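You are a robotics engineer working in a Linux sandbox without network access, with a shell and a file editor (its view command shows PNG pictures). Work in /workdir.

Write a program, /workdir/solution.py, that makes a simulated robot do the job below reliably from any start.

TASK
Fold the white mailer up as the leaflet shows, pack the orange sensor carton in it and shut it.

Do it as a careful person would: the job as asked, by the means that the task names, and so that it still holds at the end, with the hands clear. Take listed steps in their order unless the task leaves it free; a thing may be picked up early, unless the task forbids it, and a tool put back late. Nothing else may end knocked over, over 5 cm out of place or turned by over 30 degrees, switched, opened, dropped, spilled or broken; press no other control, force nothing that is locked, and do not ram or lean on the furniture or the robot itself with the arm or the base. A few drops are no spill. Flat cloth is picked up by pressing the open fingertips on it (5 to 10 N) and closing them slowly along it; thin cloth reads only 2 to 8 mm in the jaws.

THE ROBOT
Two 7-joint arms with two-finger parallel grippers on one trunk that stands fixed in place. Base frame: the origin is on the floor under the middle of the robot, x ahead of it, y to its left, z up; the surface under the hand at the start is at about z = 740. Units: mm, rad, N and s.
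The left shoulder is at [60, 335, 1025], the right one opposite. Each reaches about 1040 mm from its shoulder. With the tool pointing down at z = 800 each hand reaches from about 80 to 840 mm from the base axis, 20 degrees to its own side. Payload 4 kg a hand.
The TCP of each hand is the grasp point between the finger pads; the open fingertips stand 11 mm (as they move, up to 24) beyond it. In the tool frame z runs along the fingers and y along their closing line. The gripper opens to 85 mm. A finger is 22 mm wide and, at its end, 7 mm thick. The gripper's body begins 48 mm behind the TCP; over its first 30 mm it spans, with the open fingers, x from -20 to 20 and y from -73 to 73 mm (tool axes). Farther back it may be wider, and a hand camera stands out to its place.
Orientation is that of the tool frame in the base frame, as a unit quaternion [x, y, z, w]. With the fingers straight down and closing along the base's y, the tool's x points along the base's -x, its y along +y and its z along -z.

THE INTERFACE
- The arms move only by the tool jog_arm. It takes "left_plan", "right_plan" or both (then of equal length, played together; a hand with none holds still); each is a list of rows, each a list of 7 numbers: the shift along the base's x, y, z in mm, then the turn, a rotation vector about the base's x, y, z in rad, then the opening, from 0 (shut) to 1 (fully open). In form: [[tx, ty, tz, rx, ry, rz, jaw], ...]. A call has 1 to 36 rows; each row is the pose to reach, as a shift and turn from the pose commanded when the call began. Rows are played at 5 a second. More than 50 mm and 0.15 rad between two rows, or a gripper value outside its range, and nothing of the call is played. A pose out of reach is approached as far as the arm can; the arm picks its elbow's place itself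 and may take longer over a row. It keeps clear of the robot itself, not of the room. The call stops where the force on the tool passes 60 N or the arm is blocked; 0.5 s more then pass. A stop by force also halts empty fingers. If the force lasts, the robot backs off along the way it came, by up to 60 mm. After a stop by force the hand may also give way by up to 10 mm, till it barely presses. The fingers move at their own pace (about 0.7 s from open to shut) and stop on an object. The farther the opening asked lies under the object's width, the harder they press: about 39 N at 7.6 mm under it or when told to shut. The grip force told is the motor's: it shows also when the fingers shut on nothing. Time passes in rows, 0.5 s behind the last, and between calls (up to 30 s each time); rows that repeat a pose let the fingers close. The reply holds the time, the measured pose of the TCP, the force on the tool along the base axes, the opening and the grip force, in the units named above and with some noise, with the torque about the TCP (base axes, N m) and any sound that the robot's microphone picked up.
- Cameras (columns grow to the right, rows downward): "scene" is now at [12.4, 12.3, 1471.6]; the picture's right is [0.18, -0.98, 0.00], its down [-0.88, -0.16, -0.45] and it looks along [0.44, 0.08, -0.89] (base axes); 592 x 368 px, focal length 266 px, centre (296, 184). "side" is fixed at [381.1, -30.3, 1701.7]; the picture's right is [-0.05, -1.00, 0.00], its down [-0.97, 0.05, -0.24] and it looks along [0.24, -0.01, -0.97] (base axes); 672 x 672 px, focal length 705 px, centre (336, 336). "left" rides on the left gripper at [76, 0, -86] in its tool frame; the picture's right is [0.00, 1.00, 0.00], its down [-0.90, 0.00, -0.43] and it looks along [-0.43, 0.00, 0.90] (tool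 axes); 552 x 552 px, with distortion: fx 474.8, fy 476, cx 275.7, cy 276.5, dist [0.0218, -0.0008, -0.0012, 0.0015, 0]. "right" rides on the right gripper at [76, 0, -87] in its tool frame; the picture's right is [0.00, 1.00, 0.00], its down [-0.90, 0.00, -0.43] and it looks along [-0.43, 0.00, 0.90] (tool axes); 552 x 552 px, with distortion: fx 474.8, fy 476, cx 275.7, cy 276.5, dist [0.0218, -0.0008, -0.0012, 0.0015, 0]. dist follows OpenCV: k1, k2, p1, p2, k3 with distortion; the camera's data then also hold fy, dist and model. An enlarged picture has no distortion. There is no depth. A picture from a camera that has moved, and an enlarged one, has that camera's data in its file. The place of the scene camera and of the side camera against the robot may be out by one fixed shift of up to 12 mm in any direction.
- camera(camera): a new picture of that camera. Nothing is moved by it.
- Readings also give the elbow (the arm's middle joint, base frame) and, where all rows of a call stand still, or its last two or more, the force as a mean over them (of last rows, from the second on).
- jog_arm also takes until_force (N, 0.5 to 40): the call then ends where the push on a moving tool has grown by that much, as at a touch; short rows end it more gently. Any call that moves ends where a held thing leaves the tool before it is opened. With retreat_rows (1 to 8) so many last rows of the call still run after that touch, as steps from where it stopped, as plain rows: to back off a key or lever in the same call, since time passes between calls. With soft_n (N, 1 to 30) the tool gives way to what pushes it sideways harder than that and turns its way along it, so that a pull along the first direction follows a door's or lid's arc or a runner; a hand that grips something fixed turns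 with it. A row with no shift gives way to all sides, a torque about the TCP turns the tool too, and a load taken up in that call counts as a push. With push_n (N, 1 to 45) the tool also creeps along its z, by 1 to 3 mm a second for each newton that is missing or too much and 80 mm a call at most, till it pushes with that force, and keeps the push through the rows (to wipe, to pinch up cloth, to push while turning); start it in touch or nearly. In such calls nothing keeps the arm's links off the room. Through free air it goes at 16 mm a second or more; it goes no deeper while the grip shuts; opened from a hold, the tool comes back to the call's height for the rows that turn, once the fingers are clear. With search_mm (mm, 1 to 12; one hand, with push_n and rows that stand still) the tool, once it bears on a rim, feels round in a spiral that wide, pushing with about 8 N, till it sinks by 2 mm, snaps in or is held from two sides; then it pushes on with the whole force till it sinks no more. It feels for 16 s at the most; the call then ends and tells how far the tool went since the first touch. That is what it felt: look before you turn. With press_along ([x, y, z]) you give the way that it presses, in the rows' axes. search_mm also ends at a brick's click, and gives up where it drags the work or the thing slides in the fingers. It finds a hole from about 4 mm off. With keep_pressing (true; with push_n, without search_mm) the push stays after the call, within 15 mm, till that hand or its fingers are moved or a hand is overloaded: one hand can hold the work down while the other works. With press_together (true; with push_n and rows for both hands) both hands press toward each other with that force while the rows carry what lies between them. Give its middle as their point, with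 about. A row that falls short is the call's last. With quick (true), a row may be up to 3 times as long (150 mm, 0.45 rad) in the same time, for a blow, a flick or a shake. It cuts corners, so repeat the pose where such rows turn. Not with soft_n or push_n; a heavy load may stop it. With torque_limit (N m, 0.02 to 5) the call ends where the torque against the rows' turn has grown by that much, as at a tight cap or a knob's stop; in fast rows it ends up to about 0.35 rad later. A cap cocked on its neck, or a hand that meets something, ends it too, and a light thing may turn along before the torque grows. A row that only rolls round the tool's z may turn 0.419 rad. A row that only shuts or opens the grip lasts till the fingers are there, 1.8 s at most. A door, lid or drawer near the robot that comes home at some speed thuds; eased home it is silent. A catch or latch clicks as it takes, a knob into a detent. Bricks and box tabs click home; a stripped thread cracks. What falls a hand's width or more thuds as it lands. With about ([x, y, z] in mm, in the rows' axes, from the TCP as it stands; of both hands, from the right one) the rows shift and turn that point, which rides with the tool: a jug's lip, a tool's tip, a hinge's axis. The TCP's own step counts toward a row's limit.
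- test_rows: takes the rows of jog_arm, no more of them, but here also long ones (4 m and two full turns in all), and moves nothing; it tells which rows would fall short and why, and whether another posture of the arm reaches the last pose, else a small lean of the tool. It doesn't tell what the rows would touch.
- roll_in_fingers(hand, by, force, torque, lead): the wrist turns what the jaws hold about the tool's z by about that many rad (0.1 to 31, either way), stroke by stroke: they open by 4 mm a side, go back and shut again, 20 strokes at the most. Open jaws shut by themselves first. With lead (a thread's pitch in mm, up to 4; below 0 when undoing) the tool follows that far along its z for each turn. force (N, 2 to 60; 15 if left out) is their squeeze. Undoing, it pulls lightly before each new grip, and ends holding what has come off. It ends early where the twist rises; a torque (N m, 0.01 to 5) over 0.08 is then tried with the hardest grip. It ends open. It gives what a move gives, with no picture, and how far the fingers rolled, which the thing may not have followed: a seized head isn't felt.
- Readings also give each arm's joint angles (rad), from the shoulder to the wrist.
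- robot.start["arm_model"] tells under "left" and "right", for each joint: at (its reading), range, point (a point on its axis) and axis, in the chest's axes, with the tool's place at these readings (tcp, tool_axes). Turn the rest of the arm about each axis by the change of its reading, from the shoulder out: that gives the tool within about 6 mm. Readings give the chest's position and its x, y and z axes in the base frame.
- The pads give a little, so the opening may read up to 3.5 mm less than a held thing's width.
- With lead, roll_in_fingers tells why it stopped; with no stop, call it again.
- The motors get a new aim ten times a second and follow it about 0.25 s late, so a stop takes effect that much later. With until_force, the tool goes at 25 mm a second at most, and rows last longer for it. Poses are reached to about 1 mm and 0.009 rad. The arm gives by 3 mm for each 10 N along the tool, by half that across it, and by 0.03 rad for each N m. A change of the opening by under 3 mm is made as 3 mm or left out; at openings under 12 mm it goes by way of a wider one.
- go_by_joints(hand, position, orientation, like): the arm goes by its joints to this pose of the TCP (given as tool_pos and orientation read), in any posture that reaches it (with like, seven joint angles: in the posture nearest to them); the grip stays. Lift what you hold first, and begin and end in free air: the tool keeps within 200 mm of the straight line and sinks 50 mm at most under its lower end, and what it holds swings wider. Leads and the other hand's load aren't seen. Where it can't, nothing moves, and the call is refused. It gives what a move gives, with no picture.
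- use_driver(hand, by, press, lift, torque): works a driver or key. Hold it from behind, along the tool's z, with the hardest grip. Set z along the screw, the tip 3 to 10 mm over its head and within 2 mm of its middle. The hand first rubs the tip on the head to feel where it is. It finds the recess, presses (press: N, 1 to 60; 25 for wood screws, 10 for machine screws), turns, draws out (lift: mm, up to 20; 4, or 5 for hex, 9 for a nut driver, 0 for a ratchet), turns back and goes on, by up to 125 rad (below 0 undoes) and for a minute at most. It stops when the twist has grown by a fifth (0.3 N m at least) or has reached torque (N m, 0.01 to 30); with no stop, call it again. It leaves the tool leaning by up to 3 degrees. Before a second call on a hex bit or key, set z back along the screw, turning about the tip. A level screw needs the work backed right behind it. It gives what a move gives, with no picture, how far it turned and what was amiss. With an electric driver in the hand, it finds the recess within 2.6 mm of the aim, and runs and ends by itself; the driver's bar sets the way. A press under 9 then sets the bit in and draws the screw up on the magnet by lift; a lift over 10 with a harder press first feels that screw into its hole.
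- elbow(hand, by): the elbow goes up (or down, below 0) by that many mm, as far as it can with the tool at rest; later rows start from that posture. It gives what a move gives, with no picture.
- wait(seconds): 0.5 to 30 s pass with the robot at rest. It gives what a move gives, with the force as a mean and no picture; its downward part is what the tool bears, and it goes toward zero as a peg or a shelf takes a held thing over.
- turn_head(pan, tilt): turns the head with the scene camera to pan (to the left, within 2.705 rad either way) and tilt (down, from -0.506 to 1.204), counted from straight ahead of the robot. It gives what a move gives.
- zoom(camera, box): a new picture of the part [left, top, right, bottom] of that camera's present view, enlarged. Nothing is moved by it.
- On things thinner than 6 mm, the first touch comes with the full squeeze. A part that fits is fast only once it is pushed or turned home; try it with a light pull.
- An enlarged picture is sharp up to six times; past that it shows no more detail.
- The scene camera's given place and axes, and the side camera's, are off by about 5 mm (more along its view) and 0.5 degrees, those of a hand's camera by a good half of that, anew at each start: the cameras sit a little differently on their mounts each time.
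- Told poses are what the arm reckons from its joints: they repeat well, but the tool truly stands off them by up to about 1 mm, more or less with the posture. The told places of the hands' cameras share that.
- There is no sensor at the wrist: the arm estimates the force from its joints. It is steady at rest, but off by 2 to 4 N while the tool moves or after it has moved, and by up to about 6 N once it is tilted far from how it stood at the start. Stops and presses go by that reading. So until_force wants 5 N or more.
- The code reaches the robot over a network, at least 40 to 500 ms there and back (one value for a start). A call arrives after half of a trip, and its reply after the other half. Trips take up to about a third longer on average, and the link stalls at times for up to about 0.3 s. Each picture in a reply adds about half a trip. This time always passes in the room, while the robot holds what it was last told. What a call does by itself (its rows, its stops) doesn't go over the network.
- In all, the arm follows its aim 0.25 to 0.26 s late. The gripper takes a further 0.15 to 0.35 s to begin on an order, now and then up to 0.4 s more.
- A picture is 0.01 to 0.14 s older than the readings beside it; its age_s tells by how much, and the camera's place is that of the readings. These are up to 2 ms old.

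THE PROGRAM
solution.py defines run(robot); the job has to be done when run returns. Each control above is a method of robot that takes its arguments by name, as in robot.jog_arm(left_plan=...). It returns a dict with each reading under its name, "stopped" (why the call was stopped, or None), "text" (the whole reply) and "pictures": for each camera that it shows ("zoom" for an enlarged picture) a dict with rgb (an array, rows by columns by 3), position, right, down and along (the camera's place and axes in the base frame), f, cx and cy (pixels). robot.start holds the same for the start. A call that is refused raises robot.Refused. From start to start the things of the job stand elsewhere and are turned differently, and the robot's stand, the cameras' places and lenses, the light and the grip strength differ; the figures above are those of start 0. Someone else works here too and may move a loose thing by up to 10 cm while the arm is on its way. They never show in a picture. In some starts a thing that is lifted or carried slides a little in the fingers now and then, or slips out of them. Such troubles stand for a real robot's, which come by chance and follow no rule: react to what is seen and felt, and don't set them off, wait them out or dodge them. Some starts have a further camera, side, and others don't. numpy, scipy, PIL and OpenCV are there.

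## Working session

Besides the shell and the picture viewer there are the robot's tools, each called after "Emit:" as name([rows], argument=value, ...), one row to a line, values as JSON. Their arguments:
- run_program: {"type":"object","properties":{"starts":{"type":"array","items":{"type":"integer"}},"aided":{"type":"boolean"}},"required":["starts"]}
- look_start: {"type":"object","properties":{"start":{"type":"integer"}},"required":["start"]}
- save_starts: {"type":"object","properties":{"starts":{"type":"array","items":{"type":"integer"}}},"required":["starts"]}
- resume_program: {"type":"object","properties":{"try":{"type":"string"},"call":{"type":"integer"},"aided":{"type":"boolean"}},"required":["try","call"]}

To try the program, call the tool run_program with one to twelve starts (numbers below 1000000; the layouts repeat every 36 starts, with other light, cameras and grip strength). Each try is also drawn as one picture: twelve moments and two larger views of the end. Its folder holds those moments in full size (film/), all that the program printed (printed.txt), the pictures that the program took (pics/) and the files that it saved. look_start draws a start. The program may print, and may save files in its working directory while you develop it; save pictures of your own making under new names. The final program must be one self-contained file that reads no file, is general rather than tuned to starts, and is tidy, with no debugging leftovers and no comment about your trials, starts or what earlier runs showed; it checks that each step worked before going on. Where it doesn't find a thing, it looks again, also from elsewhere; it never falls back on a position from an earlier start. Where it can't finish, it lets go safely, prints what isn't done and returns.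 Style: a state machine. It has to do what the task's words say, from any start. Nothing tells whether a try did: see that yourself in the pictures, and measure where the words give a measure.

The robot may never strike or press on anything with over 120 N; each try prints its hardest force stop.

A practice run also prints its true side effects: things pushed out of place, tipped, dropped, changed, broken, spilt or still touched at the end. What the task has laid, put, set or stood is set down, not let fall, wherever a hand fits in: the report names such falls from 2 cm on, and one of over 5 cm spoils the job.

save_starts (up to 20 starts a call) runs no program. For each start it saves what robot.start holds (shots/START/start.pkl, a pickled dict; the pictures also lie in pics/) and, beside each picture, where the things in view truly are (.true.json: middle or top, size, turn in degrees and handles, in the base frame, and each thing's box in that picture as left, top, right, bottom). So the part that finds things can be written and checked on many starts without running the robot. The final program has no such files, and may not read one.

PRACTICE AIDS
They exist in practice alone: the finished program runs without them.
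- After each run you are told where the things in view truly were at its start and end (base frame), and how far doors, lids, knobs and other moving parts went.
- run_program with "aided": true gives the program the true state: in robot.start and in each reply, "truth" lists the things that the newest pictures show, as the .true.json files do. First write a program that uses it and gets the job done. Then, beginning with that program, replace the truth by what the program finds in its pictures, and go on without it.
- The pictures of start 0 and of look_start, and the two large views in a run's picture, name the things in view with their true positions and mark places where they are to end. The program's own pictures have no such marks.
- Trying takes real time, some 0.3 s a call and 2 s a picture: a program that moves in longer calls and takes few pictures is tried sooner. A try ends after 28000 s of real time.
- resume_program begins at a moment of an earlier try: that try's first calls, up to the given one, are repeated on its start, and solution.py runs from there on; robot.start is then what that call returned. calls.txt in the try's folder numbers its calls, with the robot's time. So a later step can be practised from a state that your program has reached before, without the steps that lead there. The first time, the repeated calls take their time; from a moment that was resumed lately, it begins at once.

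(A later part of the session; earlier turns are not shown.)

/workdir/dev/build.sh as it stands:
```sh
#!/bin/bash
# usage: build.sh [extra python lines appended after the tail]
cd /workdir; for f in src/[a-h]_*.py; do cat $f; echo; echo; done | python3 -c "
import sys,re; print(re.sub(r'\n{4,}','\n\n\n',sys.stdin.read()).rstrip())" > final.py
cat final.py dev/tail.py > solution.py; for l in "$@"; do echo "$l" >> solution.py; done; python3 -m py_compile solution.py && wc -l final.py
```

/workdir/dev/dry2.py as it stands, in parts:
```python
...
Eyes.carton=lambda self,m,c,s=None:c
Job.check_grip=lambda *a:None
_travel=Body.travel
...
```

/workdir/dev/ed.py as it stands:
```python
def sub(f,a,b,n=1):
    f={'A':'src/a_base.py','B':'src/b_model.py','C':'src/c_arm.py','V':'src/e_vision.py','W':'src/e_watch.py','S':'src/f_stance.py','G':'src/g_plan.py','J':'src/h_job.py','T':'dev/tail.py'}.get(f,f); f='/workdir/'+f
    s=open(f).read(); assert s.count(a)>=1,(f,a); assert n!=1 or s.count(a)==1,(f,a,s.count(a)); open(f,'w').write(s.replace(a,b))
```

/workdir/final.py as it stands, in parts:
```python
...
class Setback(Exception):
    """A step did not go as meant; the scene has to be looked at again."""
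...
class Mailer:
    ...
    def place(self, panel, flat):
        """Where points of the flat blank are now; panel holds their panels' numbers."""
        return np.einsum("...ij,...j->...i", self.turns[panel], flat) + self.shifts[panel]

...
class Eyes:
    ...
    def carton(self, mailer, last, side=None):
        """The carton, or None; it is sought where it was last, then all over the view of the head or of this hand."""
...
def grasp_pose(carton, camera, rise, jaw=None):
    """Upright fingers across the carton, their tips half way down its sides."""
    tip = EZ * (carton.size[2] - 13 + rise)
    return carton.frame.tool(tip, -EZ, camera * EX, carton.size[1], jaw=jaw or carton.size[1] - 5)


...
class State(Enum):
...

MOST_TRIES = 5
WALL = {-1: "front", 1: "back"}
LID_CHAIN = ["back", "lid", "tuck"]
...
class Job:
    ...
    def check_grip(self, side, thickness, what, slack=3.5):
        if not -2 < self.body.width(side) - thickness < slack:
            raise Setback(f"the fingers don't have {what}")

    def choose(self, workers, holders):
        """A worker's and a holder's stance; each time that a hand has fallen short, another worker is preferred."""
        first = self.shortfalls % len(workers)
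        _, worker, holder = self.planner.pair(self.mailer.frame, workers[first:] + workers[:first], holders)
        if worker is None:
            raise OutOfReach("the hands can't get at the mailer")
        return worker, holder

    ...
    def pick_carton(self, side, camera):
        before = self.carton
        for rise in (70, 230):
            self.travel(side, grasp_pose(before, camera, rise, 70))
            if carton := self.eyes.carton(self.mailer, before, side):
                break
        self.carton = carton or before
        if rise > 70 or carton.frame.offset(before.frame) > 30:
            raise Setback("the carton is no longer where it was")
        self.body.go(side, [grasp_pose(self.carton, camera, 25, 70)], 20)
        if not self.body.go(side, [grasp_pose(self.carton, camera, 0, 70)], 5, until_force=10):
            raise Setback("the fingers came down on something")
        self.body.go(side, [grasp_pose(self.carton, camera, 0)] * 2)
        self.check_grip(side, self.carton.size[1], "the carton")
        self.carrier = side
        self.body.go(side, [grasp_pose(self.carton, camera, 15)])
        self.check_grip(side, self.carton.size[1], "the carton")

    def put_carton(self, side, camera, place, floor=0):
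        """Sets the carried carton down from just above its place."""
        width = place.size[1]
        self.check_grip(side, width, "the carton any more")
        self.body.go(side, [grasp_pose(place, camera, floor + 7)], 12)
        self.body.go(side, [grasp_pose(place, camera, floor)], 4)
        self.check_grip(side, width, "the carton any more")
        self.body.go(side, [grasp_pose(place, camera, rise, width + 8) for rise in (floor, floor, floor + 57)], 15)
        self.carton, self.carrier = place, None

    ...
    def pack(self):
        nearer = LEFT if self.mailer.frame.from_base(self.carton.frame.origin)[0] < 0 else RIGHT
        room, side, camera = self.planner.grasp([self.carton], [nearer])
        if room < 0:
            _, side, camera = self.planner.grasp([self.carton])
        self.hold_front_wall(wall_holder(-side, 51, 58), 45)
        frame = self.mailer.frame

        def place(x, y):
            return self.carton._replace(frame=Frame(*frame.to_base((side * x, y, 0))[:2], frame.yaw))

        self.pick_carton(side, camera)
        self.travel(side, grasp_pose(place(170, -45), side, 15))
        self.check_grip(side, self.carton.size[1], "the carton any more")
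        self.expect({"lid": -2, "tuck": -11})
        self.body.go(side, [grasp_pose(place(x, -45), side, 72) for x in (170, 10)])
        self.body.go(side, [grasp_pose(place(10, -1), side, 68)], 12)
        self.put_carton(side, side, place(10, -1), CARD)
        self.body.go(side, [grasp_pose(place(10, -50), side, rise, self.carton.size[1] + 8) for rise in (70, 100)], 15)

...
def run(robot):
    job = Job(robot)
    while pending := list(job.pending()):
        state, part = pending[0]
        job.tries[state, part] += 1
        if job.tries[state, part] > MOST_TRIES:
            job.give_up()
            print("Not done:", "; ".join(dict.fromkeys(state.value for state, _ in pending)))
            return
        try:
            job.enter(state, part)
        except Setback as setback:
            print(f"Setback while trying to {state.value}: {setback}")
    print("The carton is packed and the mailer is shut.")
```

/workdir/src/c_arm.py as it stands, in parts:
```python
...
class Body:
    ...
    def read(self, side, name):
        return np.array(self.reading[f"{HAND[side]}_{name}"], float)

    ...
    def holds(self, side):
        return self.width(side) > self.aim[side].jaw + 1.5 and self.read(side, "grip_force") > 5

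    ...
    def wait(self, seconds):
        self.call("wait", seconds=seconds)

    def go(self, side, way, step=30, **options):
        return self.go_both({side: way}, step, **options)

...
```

Emit:
run_program(starts=[218,220], aided=true)

```text
start 218: the program ran to its end; ended at 949 s after 414 calls; force stops 0; side effects: none; picture: runs/081_start218/film.png
truly, at the start (base frame, mm): white mailer middle [578.0, -102.0, 741.0], turned -55.0 degrees; orange sensor carton middle [385.0, -15.0, 754.0], turned -9.0 degrees; white mailer inside top [582.0, -100.0, 743.0], turned -55.0 degrees; white mailer right front ear middle [576.0, -235.0, 741.0], turned to -0.0 degrees (shut 90.0, open 0.0); white mailer right inner wall middle [679.0, -248.0, 741.0], turned to -0.0 degrees (shut 90.0, open 0.0); white mailer right wall top middle [662.0, -223.0, 741.0], turned to -0.0 degrees (shut 90.0, open 0.0); white mailer left inner wall middle [477.0, 43.0, 741.0], turned to -0.0 degrees (shut 90.0, open 0.0); white mailer right outer wall middle [645.0, -198.0, 741.0], turned to -0.0 degrees (shut 90.0, open 0.0); white mailer front wall middle [514.0, -147.0, 741.0], turned to 0.0 degrees (shut 90.0, open 0.0); white mailer left wall top middle [494.0, 18.0, 741.0], turned to -0.0 degrees (shut 90.0, open 0.0); white mailer left back ear middle [581.0, 30.0, 741.0], turned to 0.0 degrees (shut 90.0, open 0.0); white mailer left lid wing middle [652.0, 67.0, 741.0], turned to 0.0 degrees (shut 90.0, open 0.0); white mailer left outer wall middle [512.0, -7.0, 741.0], turned to -0.0 degrees (shut 90.0, open 0.0); white mailer left front ear middle [453.0, -59.0, 741.0], turned to -0.0 degrees (shut 90.0, open 0.0); white mailer right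 back ear middle [703.0, -146.0, 741.0], turned to 0.0 degrees (shut 90.0, open 0.0); white mailer back wall middle [643.0, -57.0, 741.0], turned to -0.0 degrees (shut 90.0, open 0.0)
truly, at the end (base frame, mm): white mailer middle [442.0, -43.0, 741.0], turned -88.0 degrees; orange sensor carton middle [439.0, -35.0, 757.0], turned -88.0 degrees; white mailer inside top [446.0, -43.0, 743.0], turned -88.0 degrees; white mailer right wall top middle [444.0, -128.0, 796.0], turned to 92.9 degrees (shut 90.0, open 0.0); white mailer right outer wall middle [444.0, -131.0, 769.0], turned to 89.5 degrees (shut 90.0, open 0.0); white mailer right front ear middle [414.0, -129.0, 768.0], turned to 89.4 degrees (shut 90.0, open 0.0); white mailer right inner wall middle [444.0, -124.0, 769.0], turned to 86.4 degrees (shut 90.0, open 0.0); white mailer right back ear middle [472.0, -127.0, 767.0], turned to 89.4 degrees (shut 90.0, open 0.0); white mailer right lid wing middle [444.0, -115.0, 775.0], turned to 103.1 degrees (shut 90.0, open 0.0); white mailer left wall top middle [439.0, 42.0, 796.0], turned to 93.3 degrees (shut 90.0, open 0.0); white mailer lid middle [442.0, -43.0, 794.0], turned to 91.5 degrees (shut 90.0, open 0.0); white mailer left outer wall middle [439.0, 46.0, 769.0], turned to 89.5 degrees (shut 90.0, open 0.0); white mailer front wall middle [390.0, -44.0, 769.0], turned to 89.3 degrees (shut 90.0, open 0.0); white mailer tuck flap middle [393.0, -44.0, 768.0], turned to 88.0 degrees (shut 90.0, open 0.0)
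truly, parts that move: white mailer right front ear turns from 90 (shut) to 0 (open) degrees: -0 at the start, -51.5 to 172 on the way, 89.4 at the end; white mailer right inner wall turns from 90 (shut) to 0 (open) degrees: -0 at the start, -0 to 110.2 on the way, 86.4 at the end; white mailer right wall top turns from 90 (shut) to 0 (open) degrees: -0 at the start, -2.4 to 94.5 on the way, 92.9 at the end; white mailer left inner wall turns from 90 (shut) to 0 (open) degrees: -0 at the start, -0 to 101 on the way, 86 at the end; white mailer right outer wall turns from 90 (shut) to 0 (open) degrees: -0 at the start, -0 to 90.8 on the way, 89.5 at the end; white mailer front wall turns from 90 (shut) to 0 (open) degrees: 0 at the start, 0 to 154.5 on the way, 89.3 at the end; white mailer left wall top turns from 90 (shut) to 0 (open) degrees: -0 at the start, -2.3 to 94.6 on the way, 93.3 at the end; white mailer left back ear turns from 90 (shut) to 0 (open) degrees: 0 at the start, -42 to 172 on the way, 89.4 at the end
Setback while trying to lift a flap: a pose was out of reach
The carton is packed and the mailer is shut.
t=948 SHUT {"LIFT('front',)": 2} @442,-43,-88.0 fr=89 ba=91 li=92 tu=88 Lfe=89 Lbe=89 Lo=90 Lr=93 Li=86 Lw=103 Rfe=89 Rbe=89 Ro=90 Rr=93 Ri=86 Rw=103

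start 220: the program ran to its end; ended at 948 s after 389 calls; force stops 0; side effects: none; picture: runs/081_start220/film.png
truly, at the start (base frame, mm): white mailer middle [471.0, -152.0, 741.0], turned -173.0 degrees; orange sensor carton middle [677.0, 131.0, 754.0], turned -20.0 degrees; white mailer inside top [471.0, -156.0, 743.0], turned -173.0 degrees; white mailer lid middle [489.0, -308.0, 741.0], turned to -0.0 degrees (shut 90.0, open 0.0); white mailer right lid wing middle [393.0, -320.0, 741.0], turned to 0.0 degrees (shut 90.0, open 0.0); white mailer tuck flap middle [498.0, -381.0, 741.0], turned to -0.0 degrees (shut 90.0, open 0.0); white mailer back wall middle [480.0, -231.0, 741.0], turned to -0.0 degrees (shut 90.0, open 0.0); white mailer right back ear middle [373.0, -242.0, 741.0], turned to 0.0 degrees (shut 90.0, open 0.0); white mailer left lid wing middle [585.0, -297.0, 741.0], turned to 0.0 degrees (shut 90.0, open 0.0); white mailer left back ear middle [587.0, -217.0, 741.0], turned to 0.0 degrees (shut 90.0, open 0.0); white mailer right outer wall middle [356.0, -166.0, 741.0], turned to -0.0 degrees (shut 90.0, open 0.0); white mailer right wall top middle [325.0, -169.0, 741.0], turned to -0.0 degrees (shut 90.0, open 0.0); blue patch lead middle [462.0, -513.0, 742.0]; white mailer front wall middle [462.0, -74.0, 741.0], turned to 0.0 degrees (shut 90.0, open 0.0); white mailer right inner wall middle [295.0, -173.0, 741.0], turned to -0.0 degrees (shut 90.0, open 0.0); blue plug middle [563.0, -490.0, 746.0], turned -90.0 degrees
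truly, at the end (base frame, mm): white mailer middle [437.0, -30.0, 741.0], turned -90.0 degrees; orange sensor carton middle [437.0, -22.0, 757.0], turned 90.0 degrees; white mailer inside top [441.0, -30.0, 743.0], turned -90.0 degrees; blue patch lead middle [462.0, -513.0, 742.0]; blue plug middle [563.0, -490.0, 746.0], turned -90.0 degrees; green patch lead middle [462.0, -599.0, 742.0]; blue plug middle [587.0, -534.0, 746.0], turned -90.0 degrees; green plug middle [563.0, -576.0, 746.0], turned -90.0 degrees; white mailer right wall top middle [438.0, -115.0, 796.0], turned to 92.6 degrees (shut 90.0, open 0.0); white mailer right outer wall middle [438.0, -119.0, 769.0], turned to 89.5 degrees (shut 90.0, open 0.0); white mailer right front ear middle [408.0, -115.0, 768.0], turned to 89.4 degrees (shut 90.0, open 0.0); white mailer right inner wall middle [438.0, -112.0, 770.0], turned to 86.7 degrees (shut 90.0, open 0.0); white mailer right back ear middle [466.0, -115.0, 767.0], turned to 89.4 degrees (shut 90.0, open 0.0); white mailer right lid wing middle [438.0, -103.0, 775.0], turned to 103.2 degrees (shut 90.0, open 0.0); green plug middle [587.0, -620.0, 746.0], turned -90.0 degrees; yellow patch lead middle [462.0, -686.0, 742.0]
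truly, parts that move: white mailer lid turns from 90 (shut) to 0 (open) degrees: -0 at the start, -10 to 91.3 on the way, 91.3 at the end; white mailer right lid wing turns from 90 (shut) to 0 (open) degrees: 0 at the start, 0 to 172 on the way, 103.2 at the end; white mailer tuck flap turns from 90 (shut) to 0 (open) degrees: -0 at the start, -36.6 to 116.4 on the way, 88.2 at the end; white mailer back wall turns from 90 (shut) to 0 (open) degrees: -0 at the start, -0.1 to 149.7 on the way, 91.1 at the end; white mailer right back ear turns from 90 (shut) to 0 (open) degrees: 0 at the start, -33.6 to 172 on the way, 89.4 at the end; white mailer left lid wing turns from 90 (shut) to 0 (open) degrees: 0 at the start, -0.1 to 172 on the way, 103.3 at the end; white mailer left back ear turns from 90 (shut) to 0 (open) degrees: 0 at the start, -33.6 to 172 on the way, 89.4 at the end; white mailer right outer wall turns from 90 (shut) to 0 (open) degrees: -0 at the start, -0.1 to 90.9 on the way, 89.5 at the end
The carton is packed and the mailer is shut.
t=948 SHUT {} @437,-30,-90.0 fr=89 ba=91 li=91 tu=88 Lfe=89 Lbe=89 Lo=90 Lr=92 Li=87 Lw=103 Rfe=89 Rbe=89 Ro=90 Rr=93 Ri=87 Rw=103
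```

```bash
cd /workdir && grep -v "^RESUME" runs/081_start220/log.txt | sed -n '/== .* PACK/,/WITHDRAW/p' | sed 's/@.*t[0-9]* / /' | cut -c1-170; cat > solution.py <<'E'
def run(robot):
    s = robot.start
    print("\n".join(l for l in s["text"].split("\n") if not l.startswith(("right", "chest", "head"))))
    print(s["stopped"], [(t["centre"], t["yaw"], t["tilt"]) for t in (s["truth"]["things"] if isinstance(s["truth"], dict) else s["truth"]) if "carton" in t["name"]])
    r = robot.wait(seconds=1)
    print(r["left_gripper_width"], r["left_grip_force"])
E
```

```text
== 313 752 PACK
  314 759 L(0 -1 -0|30.0 g0) R(0 -1 1|30.8 g0)  r[ 51 -55 109] m0.28/J4  
      carton [677.0, 131.0, 754.0] -20.0 0 L [ 419.6  399.9 1040.2] rows 0 
  glance err -0.6,0.8,-0.3 {} share 0.91 views 1 cpu 0.1
  316 763 L(0 -0 -0|30.0 g0) R(0 0 1|3.1 g31)  r[ 51 -53  46] m0.24/J4  
      carton [677.0, 131.0, 754.0] -20.0 0 L [ 419.5  399.9 1040.2] rows 0 
  317 764 L(0 -0 -0|30.0 g0) R(-3 -2 22|3.1 g32)  r[ 51 -53  46] m0.24/J4  
      carton [677.0, 131.0, 754.0] -20.0 0 L [ 419.2  399.7 1040.2] rows 0 
  glance err -0.7,1.8,-0.0 {} share 0.91 views 1 cpu 0.1
  319 769 L(-2 -1 -1|70.0 g0) R(-2 -2 23|3.1 g32)  l[-155  243   91] m0.72/J6  
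      carton [677.0, 131.0, 754.0] -20.0 0 L [678.6 132.5 847.3] rows 16 
  CARTON [675.8 128.7] 160 42.0 q 0.93 [677.0, 131.0, 754.0] -20.0
  321 772 L(-1 -1 1|70.0 g0) R(-2 -3 21|3.1 g32)  l[-151  239   46] m0.81/J6  
      carton [677.0, 131.0, 754.0] -20.0 0 L [675.  128.5 802.7] rows 3 
  322 774 L(-1 0 2|70.0 g0) R(-1 -3 21|3.1 g31)  l[-151  239   21] m0.85/J6  
      carton [677.0, 131.0, 754.0] -20.0 0 L [675.  128.5 777.6] rows 5 
  323 776 L(-1 0 1|42.0 g16) R(-2 -4 21|3.1 g31)  l[-151  240   16] m0.85/J6  
      carton [676.0, 128.0, 754.0] -20.0 0 L [675.8 128.6 778.2] rows 2 
  324 777 L(0 -0 -0|42.0 g16) R(-2 -4 21|3.1 g32)  l[-151  240   30] m0.83/J6  
      carton [675.0, 128.0, 768.0] -20.0 0 L [675.4 128.3 792.3] rows 1 
  325 783 L(-2 -0 -1|42.0 g16) R(-1 -1 23|3.1 g32)  l[-171  -46   30] m0.43/J4  
      carton [390.0, 148.0, 768.0] 90.0 0 L [390.1 148.2 792.5] rows 24 
  326 786 L(-0 1 0|42.0 g16) R(-3 -1 21|3.1 g32)  l[-11 -44  88] m0.82/J4  
      carton [392.0, -12.0, 826.0] 90.0 0 L [392.2 -11.7 850.4] rows 8 
  327 788 L(-1 0 0|42.0 g16) R(-2 -1 20|3.1 g32)  l[-10   0  84] m0.88/J6  
      carton [436.0, -12.0, 822.0] 90.0 0 L [435.9 -12.2 846. ] rows 4 
  328 790 L(-2 0 2|42.0 g16) R(-3 -2 22|3.1 g31)  l[-10   0  26] m0.89/J4  
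      carton [436.0, -13.0, 764.0] 90.0 1 L [435.8 -12.4 788.1] rows 5 
  329 791 L(-3 -1 2|42.0 g16) R(-3 -2 22|3.1 g32)  l[-10   0  19] m0.88/J4  
      carton [436.0, -13.0, 757.0] 90.0 1 L [435.5 -12.1 781.6] rows 2 
  330 794 L(-0 2 0|50.4 g0) R(-3 -2 22|3.1 g31)  l[-10   0  76] m0.89/J6  
      carton [435.0, -13.0, 757.0] 90.0 0 L [435.8 -12.1 837.4] rows 6 
  331 796 L(-0 0 -3|50.4 g0) R(-3 -2 22|3.1 g32)  l[-10 -50 116] m0.83/J4  
      carton [435.0, -12.0, 757.0] 90.0 0 L [386.1 -12.7 877.3] rows 6 
== 331 796 WITHDRAW
```

Emit:
resume_program(try="runs/079_start220", call=341, aided=true)

```text
start 220: the program ran to its end; ended at 810 s after 1 calls; force stops 0; side effects: mailer front is still touched; picture: runs/082_start220/film.png
truly, at the start (base frame, mm): white mailer middle [471.0, -152.0, 741.0], turned -173.0 degrees; orange sensor carton middle [677.0, 131.0, 754.0], turned -20.0 degrees; white mailer inside top [471.0, -156.0, 743.0], turned -173.0 degrees; white mailer lid middle [489.0, -308.0, 741.0], turned to -0.0 degrees (shut 90.0, open 0.0); white mailer right lid wing middle [393.0, -320.0, 741.0], turned to 0.0 degrees (shut 90.0, open 0.0); white mailer tuck flap middle [498.0, -381.0, 741.0], turned to -0.0 degrees (shut 90.0, open 0.0); white mailer back wall middle [480.0, -231.0, 741.0], turned to -0.0 degrees (shut 90.0, open 0.0); white mailer right back ear middle [373.0, -242.0, 741.0], turned to 0.0 degrees (shut 90.0, open 0.0); white mailer left lid wing middle [585.0, -297.0, 741.0], turned to 0.0 degrees (shut 90.0, open 0.0); white mailer left back ear middle [587.0, -217.0, 741.0], turned to 0.0 degrees (shut 90.0, open 0.0); white mailer right outer wall middle [356.0, -166.0, 741.0],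 turned to -0.0 degrees (shut 90.0, open 0.0); white mailer right wall top middle [325.0, -169.0, 741.0], turned to -0.0 degrees (shut 90.0, open 0.0); blue patch lead middle [462.0, -513.0, 742.0]; white mailer front wall middle [462.0, -74.0, 741.0], turned to 0.0 degrees (shut 90.0, open 0.0); white mailer right inner wall middle [295.0, -173.0, 741.0], turned to -0.0 degrees (shut 90.0, open 0.0); blue plug middle [563.0, -490.0, 746.0], turned -90.0 degrees
truly, at the end (base frame, mm): white mailer middle [431.0, -24.0, 742.0], turned -91.0 degrees; orange sensor carton middle [639.0, 165.0, 754.0], turned -5.0 degrees; white mailer inside top [435.0, -24.0, 743.0], turned -91.0 degrees; white mailer right front ear middle [400.0, -108.0, 768.0], turned to 89.4 degrees (shut 90.0, open 0.0); white mailer right wall top middle [429.0, -109.0, 797.0], turned to 92.7 degrees (shut 90.0, open 0.0); white mailer right inner wall middle [429.0, -105.0, 770.0], turned to 86.6 degrees (shut 90.0, open 0.0); white mailer right outer wall middle [429.0, -112.0, 769.0], turned to 89.5 degrees (shut 90.0, open 0.0); white mailer front wall middle [379.0, -23.0, 769.0], turned to 89.6 degrees (shut 90.0, open 0.0); white mailer right back ear middle [458.0, -109.0, 768.0], turned to 89.4 degrees (shut 90.0, open 0.0); white mailer right lid wing middle [481.0, -122.0, 847.0], turned to 0.2 degrees (shut 90.0, open 0.0); white mailer back wall middle [482.0, -25.0, 770.0], turned to 89.5 degrees (shut 90.0, open 0.0); white mailer lid middle [483.0, -25.0, 847.0], turned to -0.0 degrees (shut 90.0, open 0.0); white mailer left front ear middle [403.0, 62.0, 768.0], turned to 89.4 degrees (shut 90.0, open 0.0); white mailer left wall top middle [432.0, 61.0, 797.0], turned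 to 92.8 degrees (shut 90.0, open 0.0); white mailer left inner wall middle [432.0, 58.0, 770.0], turned to 86.4 degrees (shut 90.0, open 0.0); white mailer left outer wall middle [432.0, 65.0, 769.0], turned to 89.5 degrees (shut 90.0, open 0.0)
truly, parts that move: white mailer lid turns from 90 (shut) to 0 (open) degrees: -0 at the start, -0.1 to 11.4 on the way, -0 at the end; white mailer right lid wing turns from 90 (shut) to 0 (open) degrees: 0 at the start, 0 to 0.4 on the way, 0.2 at the end; white mailer tuck flap turns from 90 (shut) to 0 (open) degrees: -0 at the start, -37 to 89.6 on the way, 4.5 at the end; white mailer back wall turns from 90 (shut) to 0 (open) degrees: -0 at the start, -0.1 to 149.1 on the way, 89.5 at the end; white mailer right back ear turns from 90 (shut) to 0 (open) degrees: 0 at the start, -31.3 to 172 on the way, 89.4 at the end; white mailer left lid wing turns from 90 (shut) to 0 (open) degrees: 0 at the start, 0 to 0.6 on the way, 0.4 at the end; white mailer left back ear turns from 90 (shut) to 0 (open) degrees: 0 at the start, -31.3 to 172 on the way, 89.4 at the end; white mailer right outer wall turns from 90 (shut) to 0 (open) degrees: -0 at the start, -0.1 to 90.8 on the way, 89.5 at the end
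clock: 807.6
left_tool_pos: [640.8, 165.6, 792.6]
left_orientation: [0.035, 0.999, -0.003, 0.002]
left_ft_force: [-1.6, 3.4, -2.1]
left_ft_torque: [-0.58, -0.44, -0.03]
left_gripper_width: 42.0
left_grip_force: 0.0
left_joint angles: [0.782, 1.239, 1.278, 1.243, -1.164, 1.414, -2.693]
left_elbow: [350.9, 55.1, 1155.9]
left joints allow a turn about the tool's z of: [6.283, -0.349]
None [([639.0, 165.0, 754.0], -5.0, 0)]
37.2 0.1
```

```bash
cd /workdir && python3 - <<'E'
exec(open('dev/ed.py').read())
sub('J','''    def choose(self, workers, holders):''','''    def check_carton(self, side):
        if not self.body.holds(side):
            raise Setback("the carton is not in the fingers")
        self.check_grip(side, self.carton.size[1], "the carton squarely")

    def choose(self, workers, holders):''')
sub('J','''        self.check_grip(side, self.carton.size[1], "the carton")
        self.carrier = side
        self.body.go(side, [grasp_pose(self.carton, camera, 15)])
        self.check_grip(side, self.carton.size[1], "the carton")
''','''        self.check_carton(side)
        self.carrier = side
        self.body.go(side, [grasp_pose(self.carton, camera, 15)])
        self.check_carton(side)
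''')
sub('J','''        width = place.size[1]
        self.check_grip(side, width, "the carton any more")
        self.body.go(side, [grasp_pose(place, camera, floor + 7)], 12)
        self.body.go(side, [grasp_pose(place, camera, floor)], 4)
        self.check_grip(side, width, "the carton any more")
        self.body.go(side, [grasp_pose(place, camera, rise, width + 8) for rise in (floor, floor, floor + 57)], 15)
''','''        opening = place.size[1] + 8
        self.check_carton(side)
        self.body.go(side, [grasp_pose(place, camera, floor + 7)], 12)
        self.body.go(side, [grasp_pose(place, camera, floor)], 4)
        self.check_carton(side)
        self.body.go(side, [grasp_pose(place, camera, rise, opening) for rise in (floor, floor, floor + 57)], 15)
''')
sub('J','''        self.check_grip(side, self.carton.size[1], "the carton any more")
''','''        self.check_carton(side)
''')
sub('J','''MOST_TRIES = 5
''','''MOST_TRIES = dict.fromkeys(State, 5) | {State.PARK: 9, State.PACK: 9}
''')
sub('J','''> MOST_TRIES:''','''> MOST_TRIES[state]:''')
E
grep -h -E "L\(|R\(" data/log_0[67]*.txt runs/081*/log.txt | grep -oE "\|4[0-4]\.[0-9] g[0-9]+" | awk '{w=substr($1,2)+0; if (w>41 && w<42.6) print $2}' | sort | uniq -c | sort -k2.2n | tr '\n' ' '
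for s in 223 225; do ls runs/079_start$s/pics | grep -v json | tr '\n' ' ' | sed 's/.png//g; s/_zoom//g'; echo; done
```

```text
      1 g11       2 g24       2 g27       3 g26       5 g17       5 g18       5 g23       7 g13       8 g15       8 g20      12 g21      13 g14      16 g16      28 g12      31 g22 000_left 000_right 000_scene 000_side 005_scene 006 007 008 009 010 013_right 015_right 018_right 020 021 022 024 026 029_left 041 042 046 049 068 069 072 092 093 097 100 118 119 122 125 137 138 141 144 156 157 160 163 175 176 178 179 180 183 186 198 199 200 201 204_right 205 208 218 219 222 225 244 245 248 251 269 270 274 277 299 300 304 307 329 330 332 335 368 369 371 374 409 410 412 415 417_left 433 434 436 457 459 462 489_right 
000_left 000_right 000_scene 000_side 005_scene 006 007 008 009 010 013_left 015_left 018_left 020 021 022 024 026 028_left 041 042 045 048 067 068 071 091 092 095 099 116 117 120 123 135 136 138 142 153 154 157 160 172 174 175 176 180_left 181 185 194 195 199 202 221 222 225 228 250 251 255 258 280 281 285 288 309 310 312 315 348 349 351 354 387 388 390 393 395_left 410 411 413 434 435 436 437 440_left 443 446 473_left 
```

```bash
cd /workdir && python3 -c "
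from PIL import Image
L=['223/pics/198_zoom','223/pics/204_right','225/pics/172_zoom','225/pics/180_left','225/pics/434_zoom','225/pics/440_left']
W=Image.new('RGB',(1500,820))
for i,n in enumerate(L):
    im=Image.open(f'runs/079_start{n}.png').convert('RGB'); im.thumbnail((500,500)); W.paste(im,((i//2)*500,(i%2)*320))
W.save('/tmp/v.png')
"
```

```text
(no output)
```

View /tmp/v.png

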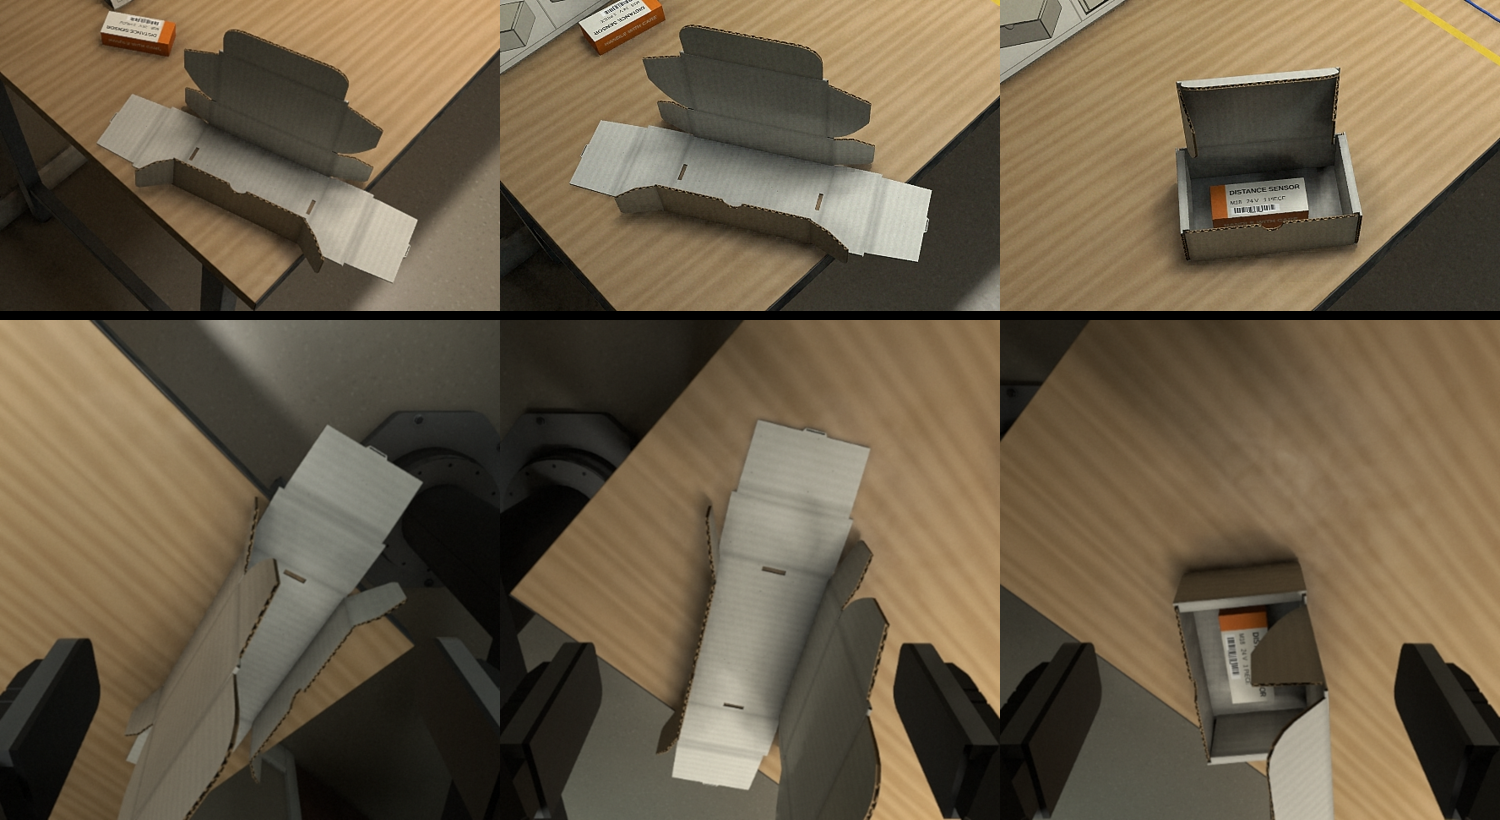

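```bash
cd /workdir && dev/build.sh && cp final.py solution.py && cp final.py data/final_083.py && OMP_NUM_THREADS=1 python3 dev/dry2.py coarse 3 2>&1 | tail -12; awk 'length>125' final.py | wc -l
```

```text
1945 final.py
--- 3 {}
  SETBACK PARK () the carton is not in the fingers
  SETBACK PARK () the carton is not in the fingers
  SETBACK PARK () the carton is not in the fingers
GIVE UP State.PARK ()
stations [array([430.  , -60.  ,  -1.57]), array([430.  , -60.  ,  -1.57])]
end 65 cpu 3
0
```

```bash
cd /workdir && sed -i 's/^Job.check_grip=lambda \*a:None/Job.check_grip=Job.check_carton=lambda *a:None/' dev/dry2.py && OMP_NUM_THREADS=1 python3 dev/dry2.py coarse 3 2>&1 | tail -6 | cut -c1-200; cmp final.py solution.py && echo same
```

```text
--- 3 {}
394 FOLD_EARS(-1,) l-J7:0.0
586 LOCK_SIDE(1,) LINKS:19.0
656 LOCK_SIDE(-1,) LINKS:31.7
stations [array([430.  , -60.  ,  -1.57]), array([430.  , -60.  ,  -1.57])]
end 813 cpu 11
same
```

Emit:
run_program(starts=[226,227,228,229,230,231,232,233,234,235])

```text
start 226: the program ran to its end; ended at 862 s after 399 calls; force stops 0; side effects: none; picture: runs/083_start226/film.png
truly, at the start (base frame, mm): white mailer middle [534.0, -160.0, 741.0], turned -24.0 degrees; orange sensor carton middle [461.0, 119.0, 754.0], turned -137.0 degrees; white mailer inside top [536.0, -156.0, 743.0], turned -24.0 degrees; white mailer left lid wing middle [509.0, 23.0, 741.0], turned to 0.0 degrees (shut 90.0, open 0.0); white mailer front wall middle [502.0, -232.0, 741.0], turned to 0.0 degrees (shut 90.0, open 0.0); white mailer tuck flap middle [627.0, 50.0, 741.0], turned to -0.0 degrees (shut 90.0, open 0.0); white mailer left front ear middle [404.0, -187.0, 741.0], turned to -0.0 degrees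 (shut 90.0, open 0.0); white mailer right front ear middle [600.0, -274.0, 741.0], turned to -0.0 degrees (shut 90.0, open 0.0); white mailer lid middle [598.0, -17.0, 741.0], turned to -0.0 degrees (shut 90.0, open 0.0); white mailer left outer wall middle [428.0, -113.0, 741.0], turned to -0.0 degrees (shut 90.0, open 0.0); white mailer left back ear middle [467.0, -45.0, 741.0], turned to 0.0 degrees (shut 90.0, open 0.0); white mailer right outer wall middle [640.0, -207.0, 741.0], turned to -0.0 degrees (shut 90.0, open 0.0); white mailer left wall top middle [400.0, -100.0, 741.0], turned to -0.0 degrees (shut 90.0, open 0.0); white mailer back wall middle [566.0, -88.0, 741.0], turned to -0.0 degrees (shut 90.0, open 0.0); white mailer right wall top middle [668.0, -220.0, 741.0], turned to -0.0 degrees (shut 90.0, open 0.0); white mailer left inner wall middle [372.0, -88.0, 741.0], turned to -0.0 degrees (shut 90.0, open 0.0)
truly, at the end (base frame, mm): white mailer middle [444.0, -32.0, 741.0], turned -91.0 degrees; orange sensor carton middle [442.0, -18.0, 757.0], turned -91.0 degrees; white mailer inside top [448.0, -32.0, 743.0], turned -91.0 degrees; white mailer right wall top middle [442.0, -117.0, 796.0], turned to 93.1 degrees (shut 90.0, open 0.0); white mailer right outer wall middle [442.0, -121.0, 769.0], turned to 89.5 degrees (shut 90.0, open 0.0); white mailer right front ear middle [413.0, -117.0, 768.0], turned to 89.4 degrees (shut 90.0, open 0.0); white mailer right inner wall middle [442.0, -113.0, 769.0], turned to 86.2 degrees (shut 90.0, open 0.0); white mailer right back ear middle [471.0, -118.0, 767.0], turned to 89.4 degrees (shut 90.0, open 0.0); white mailer right lid wing middle [444.0, -105.0, 775.0], turned to 103.1 degrees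 (shut 90.0, open 0.0); white mailer left wall top middle [446.0, 53.0, 796.0], turned to 92.6 degrees (shut 90.0, open 0.0); white mailer left outer wall middle [446.0, 56.0, 769.0], turned to 89.5 degrees (shut 90.0, open 0.0); white mailer left front ear middle [417.0, 54.0, 768.0], turned to 89.4 degrees (shut 90.0, open 0.0); white mailer lid middle [445.0, -32.0, 794.0], turned to 91.5 degrees (shut 90.0, open 0.0); white mailer left inner wall middle [446.0, 49.0, 770.0], turned to 86.6 degrees (shut 90.0, open 0.0); white mailer left back ear middle [475.0, 52.0, 767.0], turned to 89.4 degrees (shut 90.0, open 0.0); white mailer left lid wing middle [447.0, 40.0, 775.0], turned to 103.2 degrees (shut 90.0, open 0.0)
truly, parts that move: white mailer left lid wing turns from 90 (shut) to 0 (open) degrees: 0 at the start, -0.2 to 172 on the way, 103.2 at the end; white mailer front wall turns from 90 (shut) to 0 (open) degrees: 0 at the start, 0 to 154.8 on the way, 89.3 at the end; white mailer tuck flap turns from 90 (shut) to 0 (open) degrees: -0 at the start, -36.4 to 116.4 on the way, 88 at the end; white mailer left front ear turns from 90 (shut) to 0 (open) degrees: -0 at the start, -52.3 to 172 on the way, 89.4 at the end; white mailer right front ear turns from 90 (shut) to 0 (open) degrees: -0 at the start, -52.3 to 172 on the way, 89.4 at the end; white mailer lid turns from 90 (shut) to 0 (open) degrees: -0 at the start, -8.3 to 91.5 on the way, 91.5 at the end; white mailer left outer wall turns from 90 (shut) to 0 (open) degrees: -0 at the start, -0.1 to 90.6 on the way, 89.5 at the end; white mailer left back ear turns from 90 (shut) to 0 (open) degrees: 0 at the start, -40.7 to 172 on the way, 89.4 at the end
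The carton is packed and the mailer is shut.

start 227: the program ran to its end; ended at 1013 s after 437 calls; force stops 0; side effects: none; picture: runs/083_start227/film.png
truly, at the start (base frame, mm): white mailer middle [560.0, -55.0, 741.0], turned -105.0 degrees; orange sensor carton middle [377.0, 59.0, 754.0], turned -65.0 degrees; white mailer inside top [564.0, -56.0, 743.0], turned -105.0 degrees; white mailer left front ear middle [514.0, 69.0, 741.0], turned to -0.0 degrees (shut 90.0, open 0.0); white mailer left inner wall middle [607.0, 116.0, 741.0], turned to -0.0 degrees (shut 90.0, open 0.0); white mailer left wall top middle [599.0, 87.0, 741.0], turned to -0.0 degrees (shut 90.0, open 0.0); white mailer left outer wall middle [591.0, 57.0, 741.0], turned to -0.0 degrees (shut 90.0, open 0.0); white mailer left back ear middle [663.0, 28.0, 741.0], turned to 0.0 degrees (shut 90.0, open 0.0); white mailer front wall middle [484.0, -35.0, 741.0], turned to 0.0 degrees (shut 90.0, open 0.0); white mailer right front ear middle [458.0, -138.0, 741.0], turned to -0.0 degrees (shut 90.0, open 0.0); white mailer back wall middle [637.0, -76.0, 741.0], turned to -0.0 degrees (shut 90.0, open 0.0); white mailer left lid wing middle [737.0, -3.0, 741.0], turned to 0.0 degrees (shut 90.0, open 0.0); white mailer right wall top middle [522.0, -197.0, 741.0], turned to -0.0 degrees (shut 90.0, open 0.0); white mailer right inner wall middle [514.0, -226.0, 741.0], turned to -0.0 degrees (shut 90.0, open 0.0); white mailer right outer wall middle [530.0, -167.0, 741.0], turned to -0.0 degrees (shut 90.0, open 0.0); white mailer right back ear middle [607.0, -179.0, 741.0], turned to 0.0 degrees (shut 90.0, open 0.0)
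truly, at the end (base frame, mm): white mailer middle [443.0, -45.0, 741.0], turned -87.0 degrees; orange sensor carton middle [442.0, -37.0, 757.0], turned 93.0 degrees; white mailer inside top [447.0, -45.0, 743.0], turned -87.0 degrees; white mailer right wall top middle [446.0, -130.0, 796.0], turned to 93.2 degrees (shut 90.0, open 0.0); white mailer right outer wall middle [447.0, -133.0, 769.0], turned to 89.5 degrees (shut 90.0, open 0.0); white mailer right front ear middle [417.0, -131.0, 768.0], turned to 89.4 degrees (shut 90.0, open 0.0); white mailer right inner wall middle [446.0, -126.0, 769.0], turned to 86.1 degrees (shut 90.0, open 0.0); white mailer right lid wing middle [447.0, -117.0, 775.0], turned to 103.1 degrees (shut 90.0, open 0.0); white mailer right back ear middle [475.0, -129.0, 767.0], turned to 89.4 degrees (shut 90.0, open 0.0); white mailer lid middle [443.0, -45.0, 794.0], turned to 91.4 degrees (shut 90.0, open 0.0); white mailer left wall top middle [439.0, 40.0, 796.0], turned to 92.2 degrees (shut 90.0, open 0.0); white mailer front wall middle [391.0, -47.0, 769.0], turned to 89.2 degrees (shut 90.0, open 0.0); white mailer tuck flap middle [394.0, -47.0, 768.0], turned to 88.1 degrees (shut 90.0, open 0.0); white mailer left outer wall middle [439.0, 44.0, 769.0], turned to 89.5 degrees (shut 90.0, open 0.0)
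truly, parts that move: white mailer left front ear turns from 90 (shut) to 0 (open) degrees: -0 at the start, -49.4 to 172 on the way, 89.4 at the end; white mailer left inner wall turns from 90 (shut) to 0 (open) degrees: -0 at the start, -0 to 101.3 on the way, 87 at the end; white mailer left wall top turns from 90 (shut) to 0 (open) degrees: -0 at the start, -2.5 to 94.3 on the way, 92.2 at the end; white mailer left outer wall turns from 90 (shut) to 0 (open) degrees: -0 at the start, -0.1 to 90.6 on the way, 89.5 at the end; white mailer left back ear turns from 90 (shut) to 0 (open) degrees: 0 at the start, -38.2 to 172 on the way, 89.4 at the end; white mailer front wall turns from 90 (shut) to 0 (open) degrees: 0 at the start, 0 to 154 on the way, 89.2 at the end; white mailer right front ear turns from 90 (shut) to 0 (open) degrees: -0 at the start, -49.4 to 172 on the way, 89.4 at the end; white mailer back wall turns from 90 (shut) to 0 (open) degrees: -0 at the start, -0.1 to 150.8 on the way, 91.2 at the end
Setback while trying to pack the carton: the carton is not in the fingers
Setback while trying to pack the carton: the carton is not in the fingers
The carton is packed and the mailer is shut.

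start 228: the program ran to its end; ended at 928 s after 423 calls; force stops 0; side effects: none; picture: runs/083_start228/film.png
truly, at the start (base frame, mm): white mailer middle [592.0, -158.0, 741.0], turned -141.0 degrees; orange sensor carton middle [528.0, 74.0, 754.0], turned -70.0 degrees; white mailer inside top [594.0, -162.0, 743.0], turned -141.0 degrees; white mailer right inner wall middle [454.0, -270.0, 741.0], turned to -0.0 degrees (shut 90.0, open 0.0); white mailer right wall top middle [478.0, -251.0, 741.0], turned to -0.0 degrees (shut 90.0, open 0.0); white mailer right outer wall middle [502.0, -232.0, 741.0], turned to -0.0 degrees (shut 90.0, open 0.0); white mailer right back ear middle [557.0, -286.0, 741.0], turned to 0.0 degrees (shut 90.0, open 0.0); white mailer right front ear middle [460.0, -166.0, 741.0], turned to -0.0 degrees (shut 90.0, open 0.0); white mailer right lid wing middle [615.0, -341.0, 741.0], turned to 0.0 degrees (shut 90.0, open 0.0); white mailer back wall middle [642.0, -220.0, 741.0], turned to -0.0 degrees (shut 90.0, open 0.0); white mailer front wall middle [542.0, -97.0, 741.0], turned to 0.0 degrees (shut 90.0, open 0.0); white mailer left front ear middle [626.0, -31.0, 741.0], turned to -0.0 degrees (shut 90.0, open 0.0); white mailer lid middle [690.0, -280.0, 741.0], turned to -0.0 degrees (shut 90.0, open 0.0); white mailer tuck flap middle [737.0, -337.0, 741.0], turned to -0.0 degrees (shut 90.0, open 0.0); white mailer left back ear middle [724.0, -151.0, 741.0], turned to 0.0 degrees (shut 90.0, open 0.0); white mailer left outer wall middle [682.0, -85.0, 741.0], turned to -0.0 degrees (shut 90.0, open 0.0)
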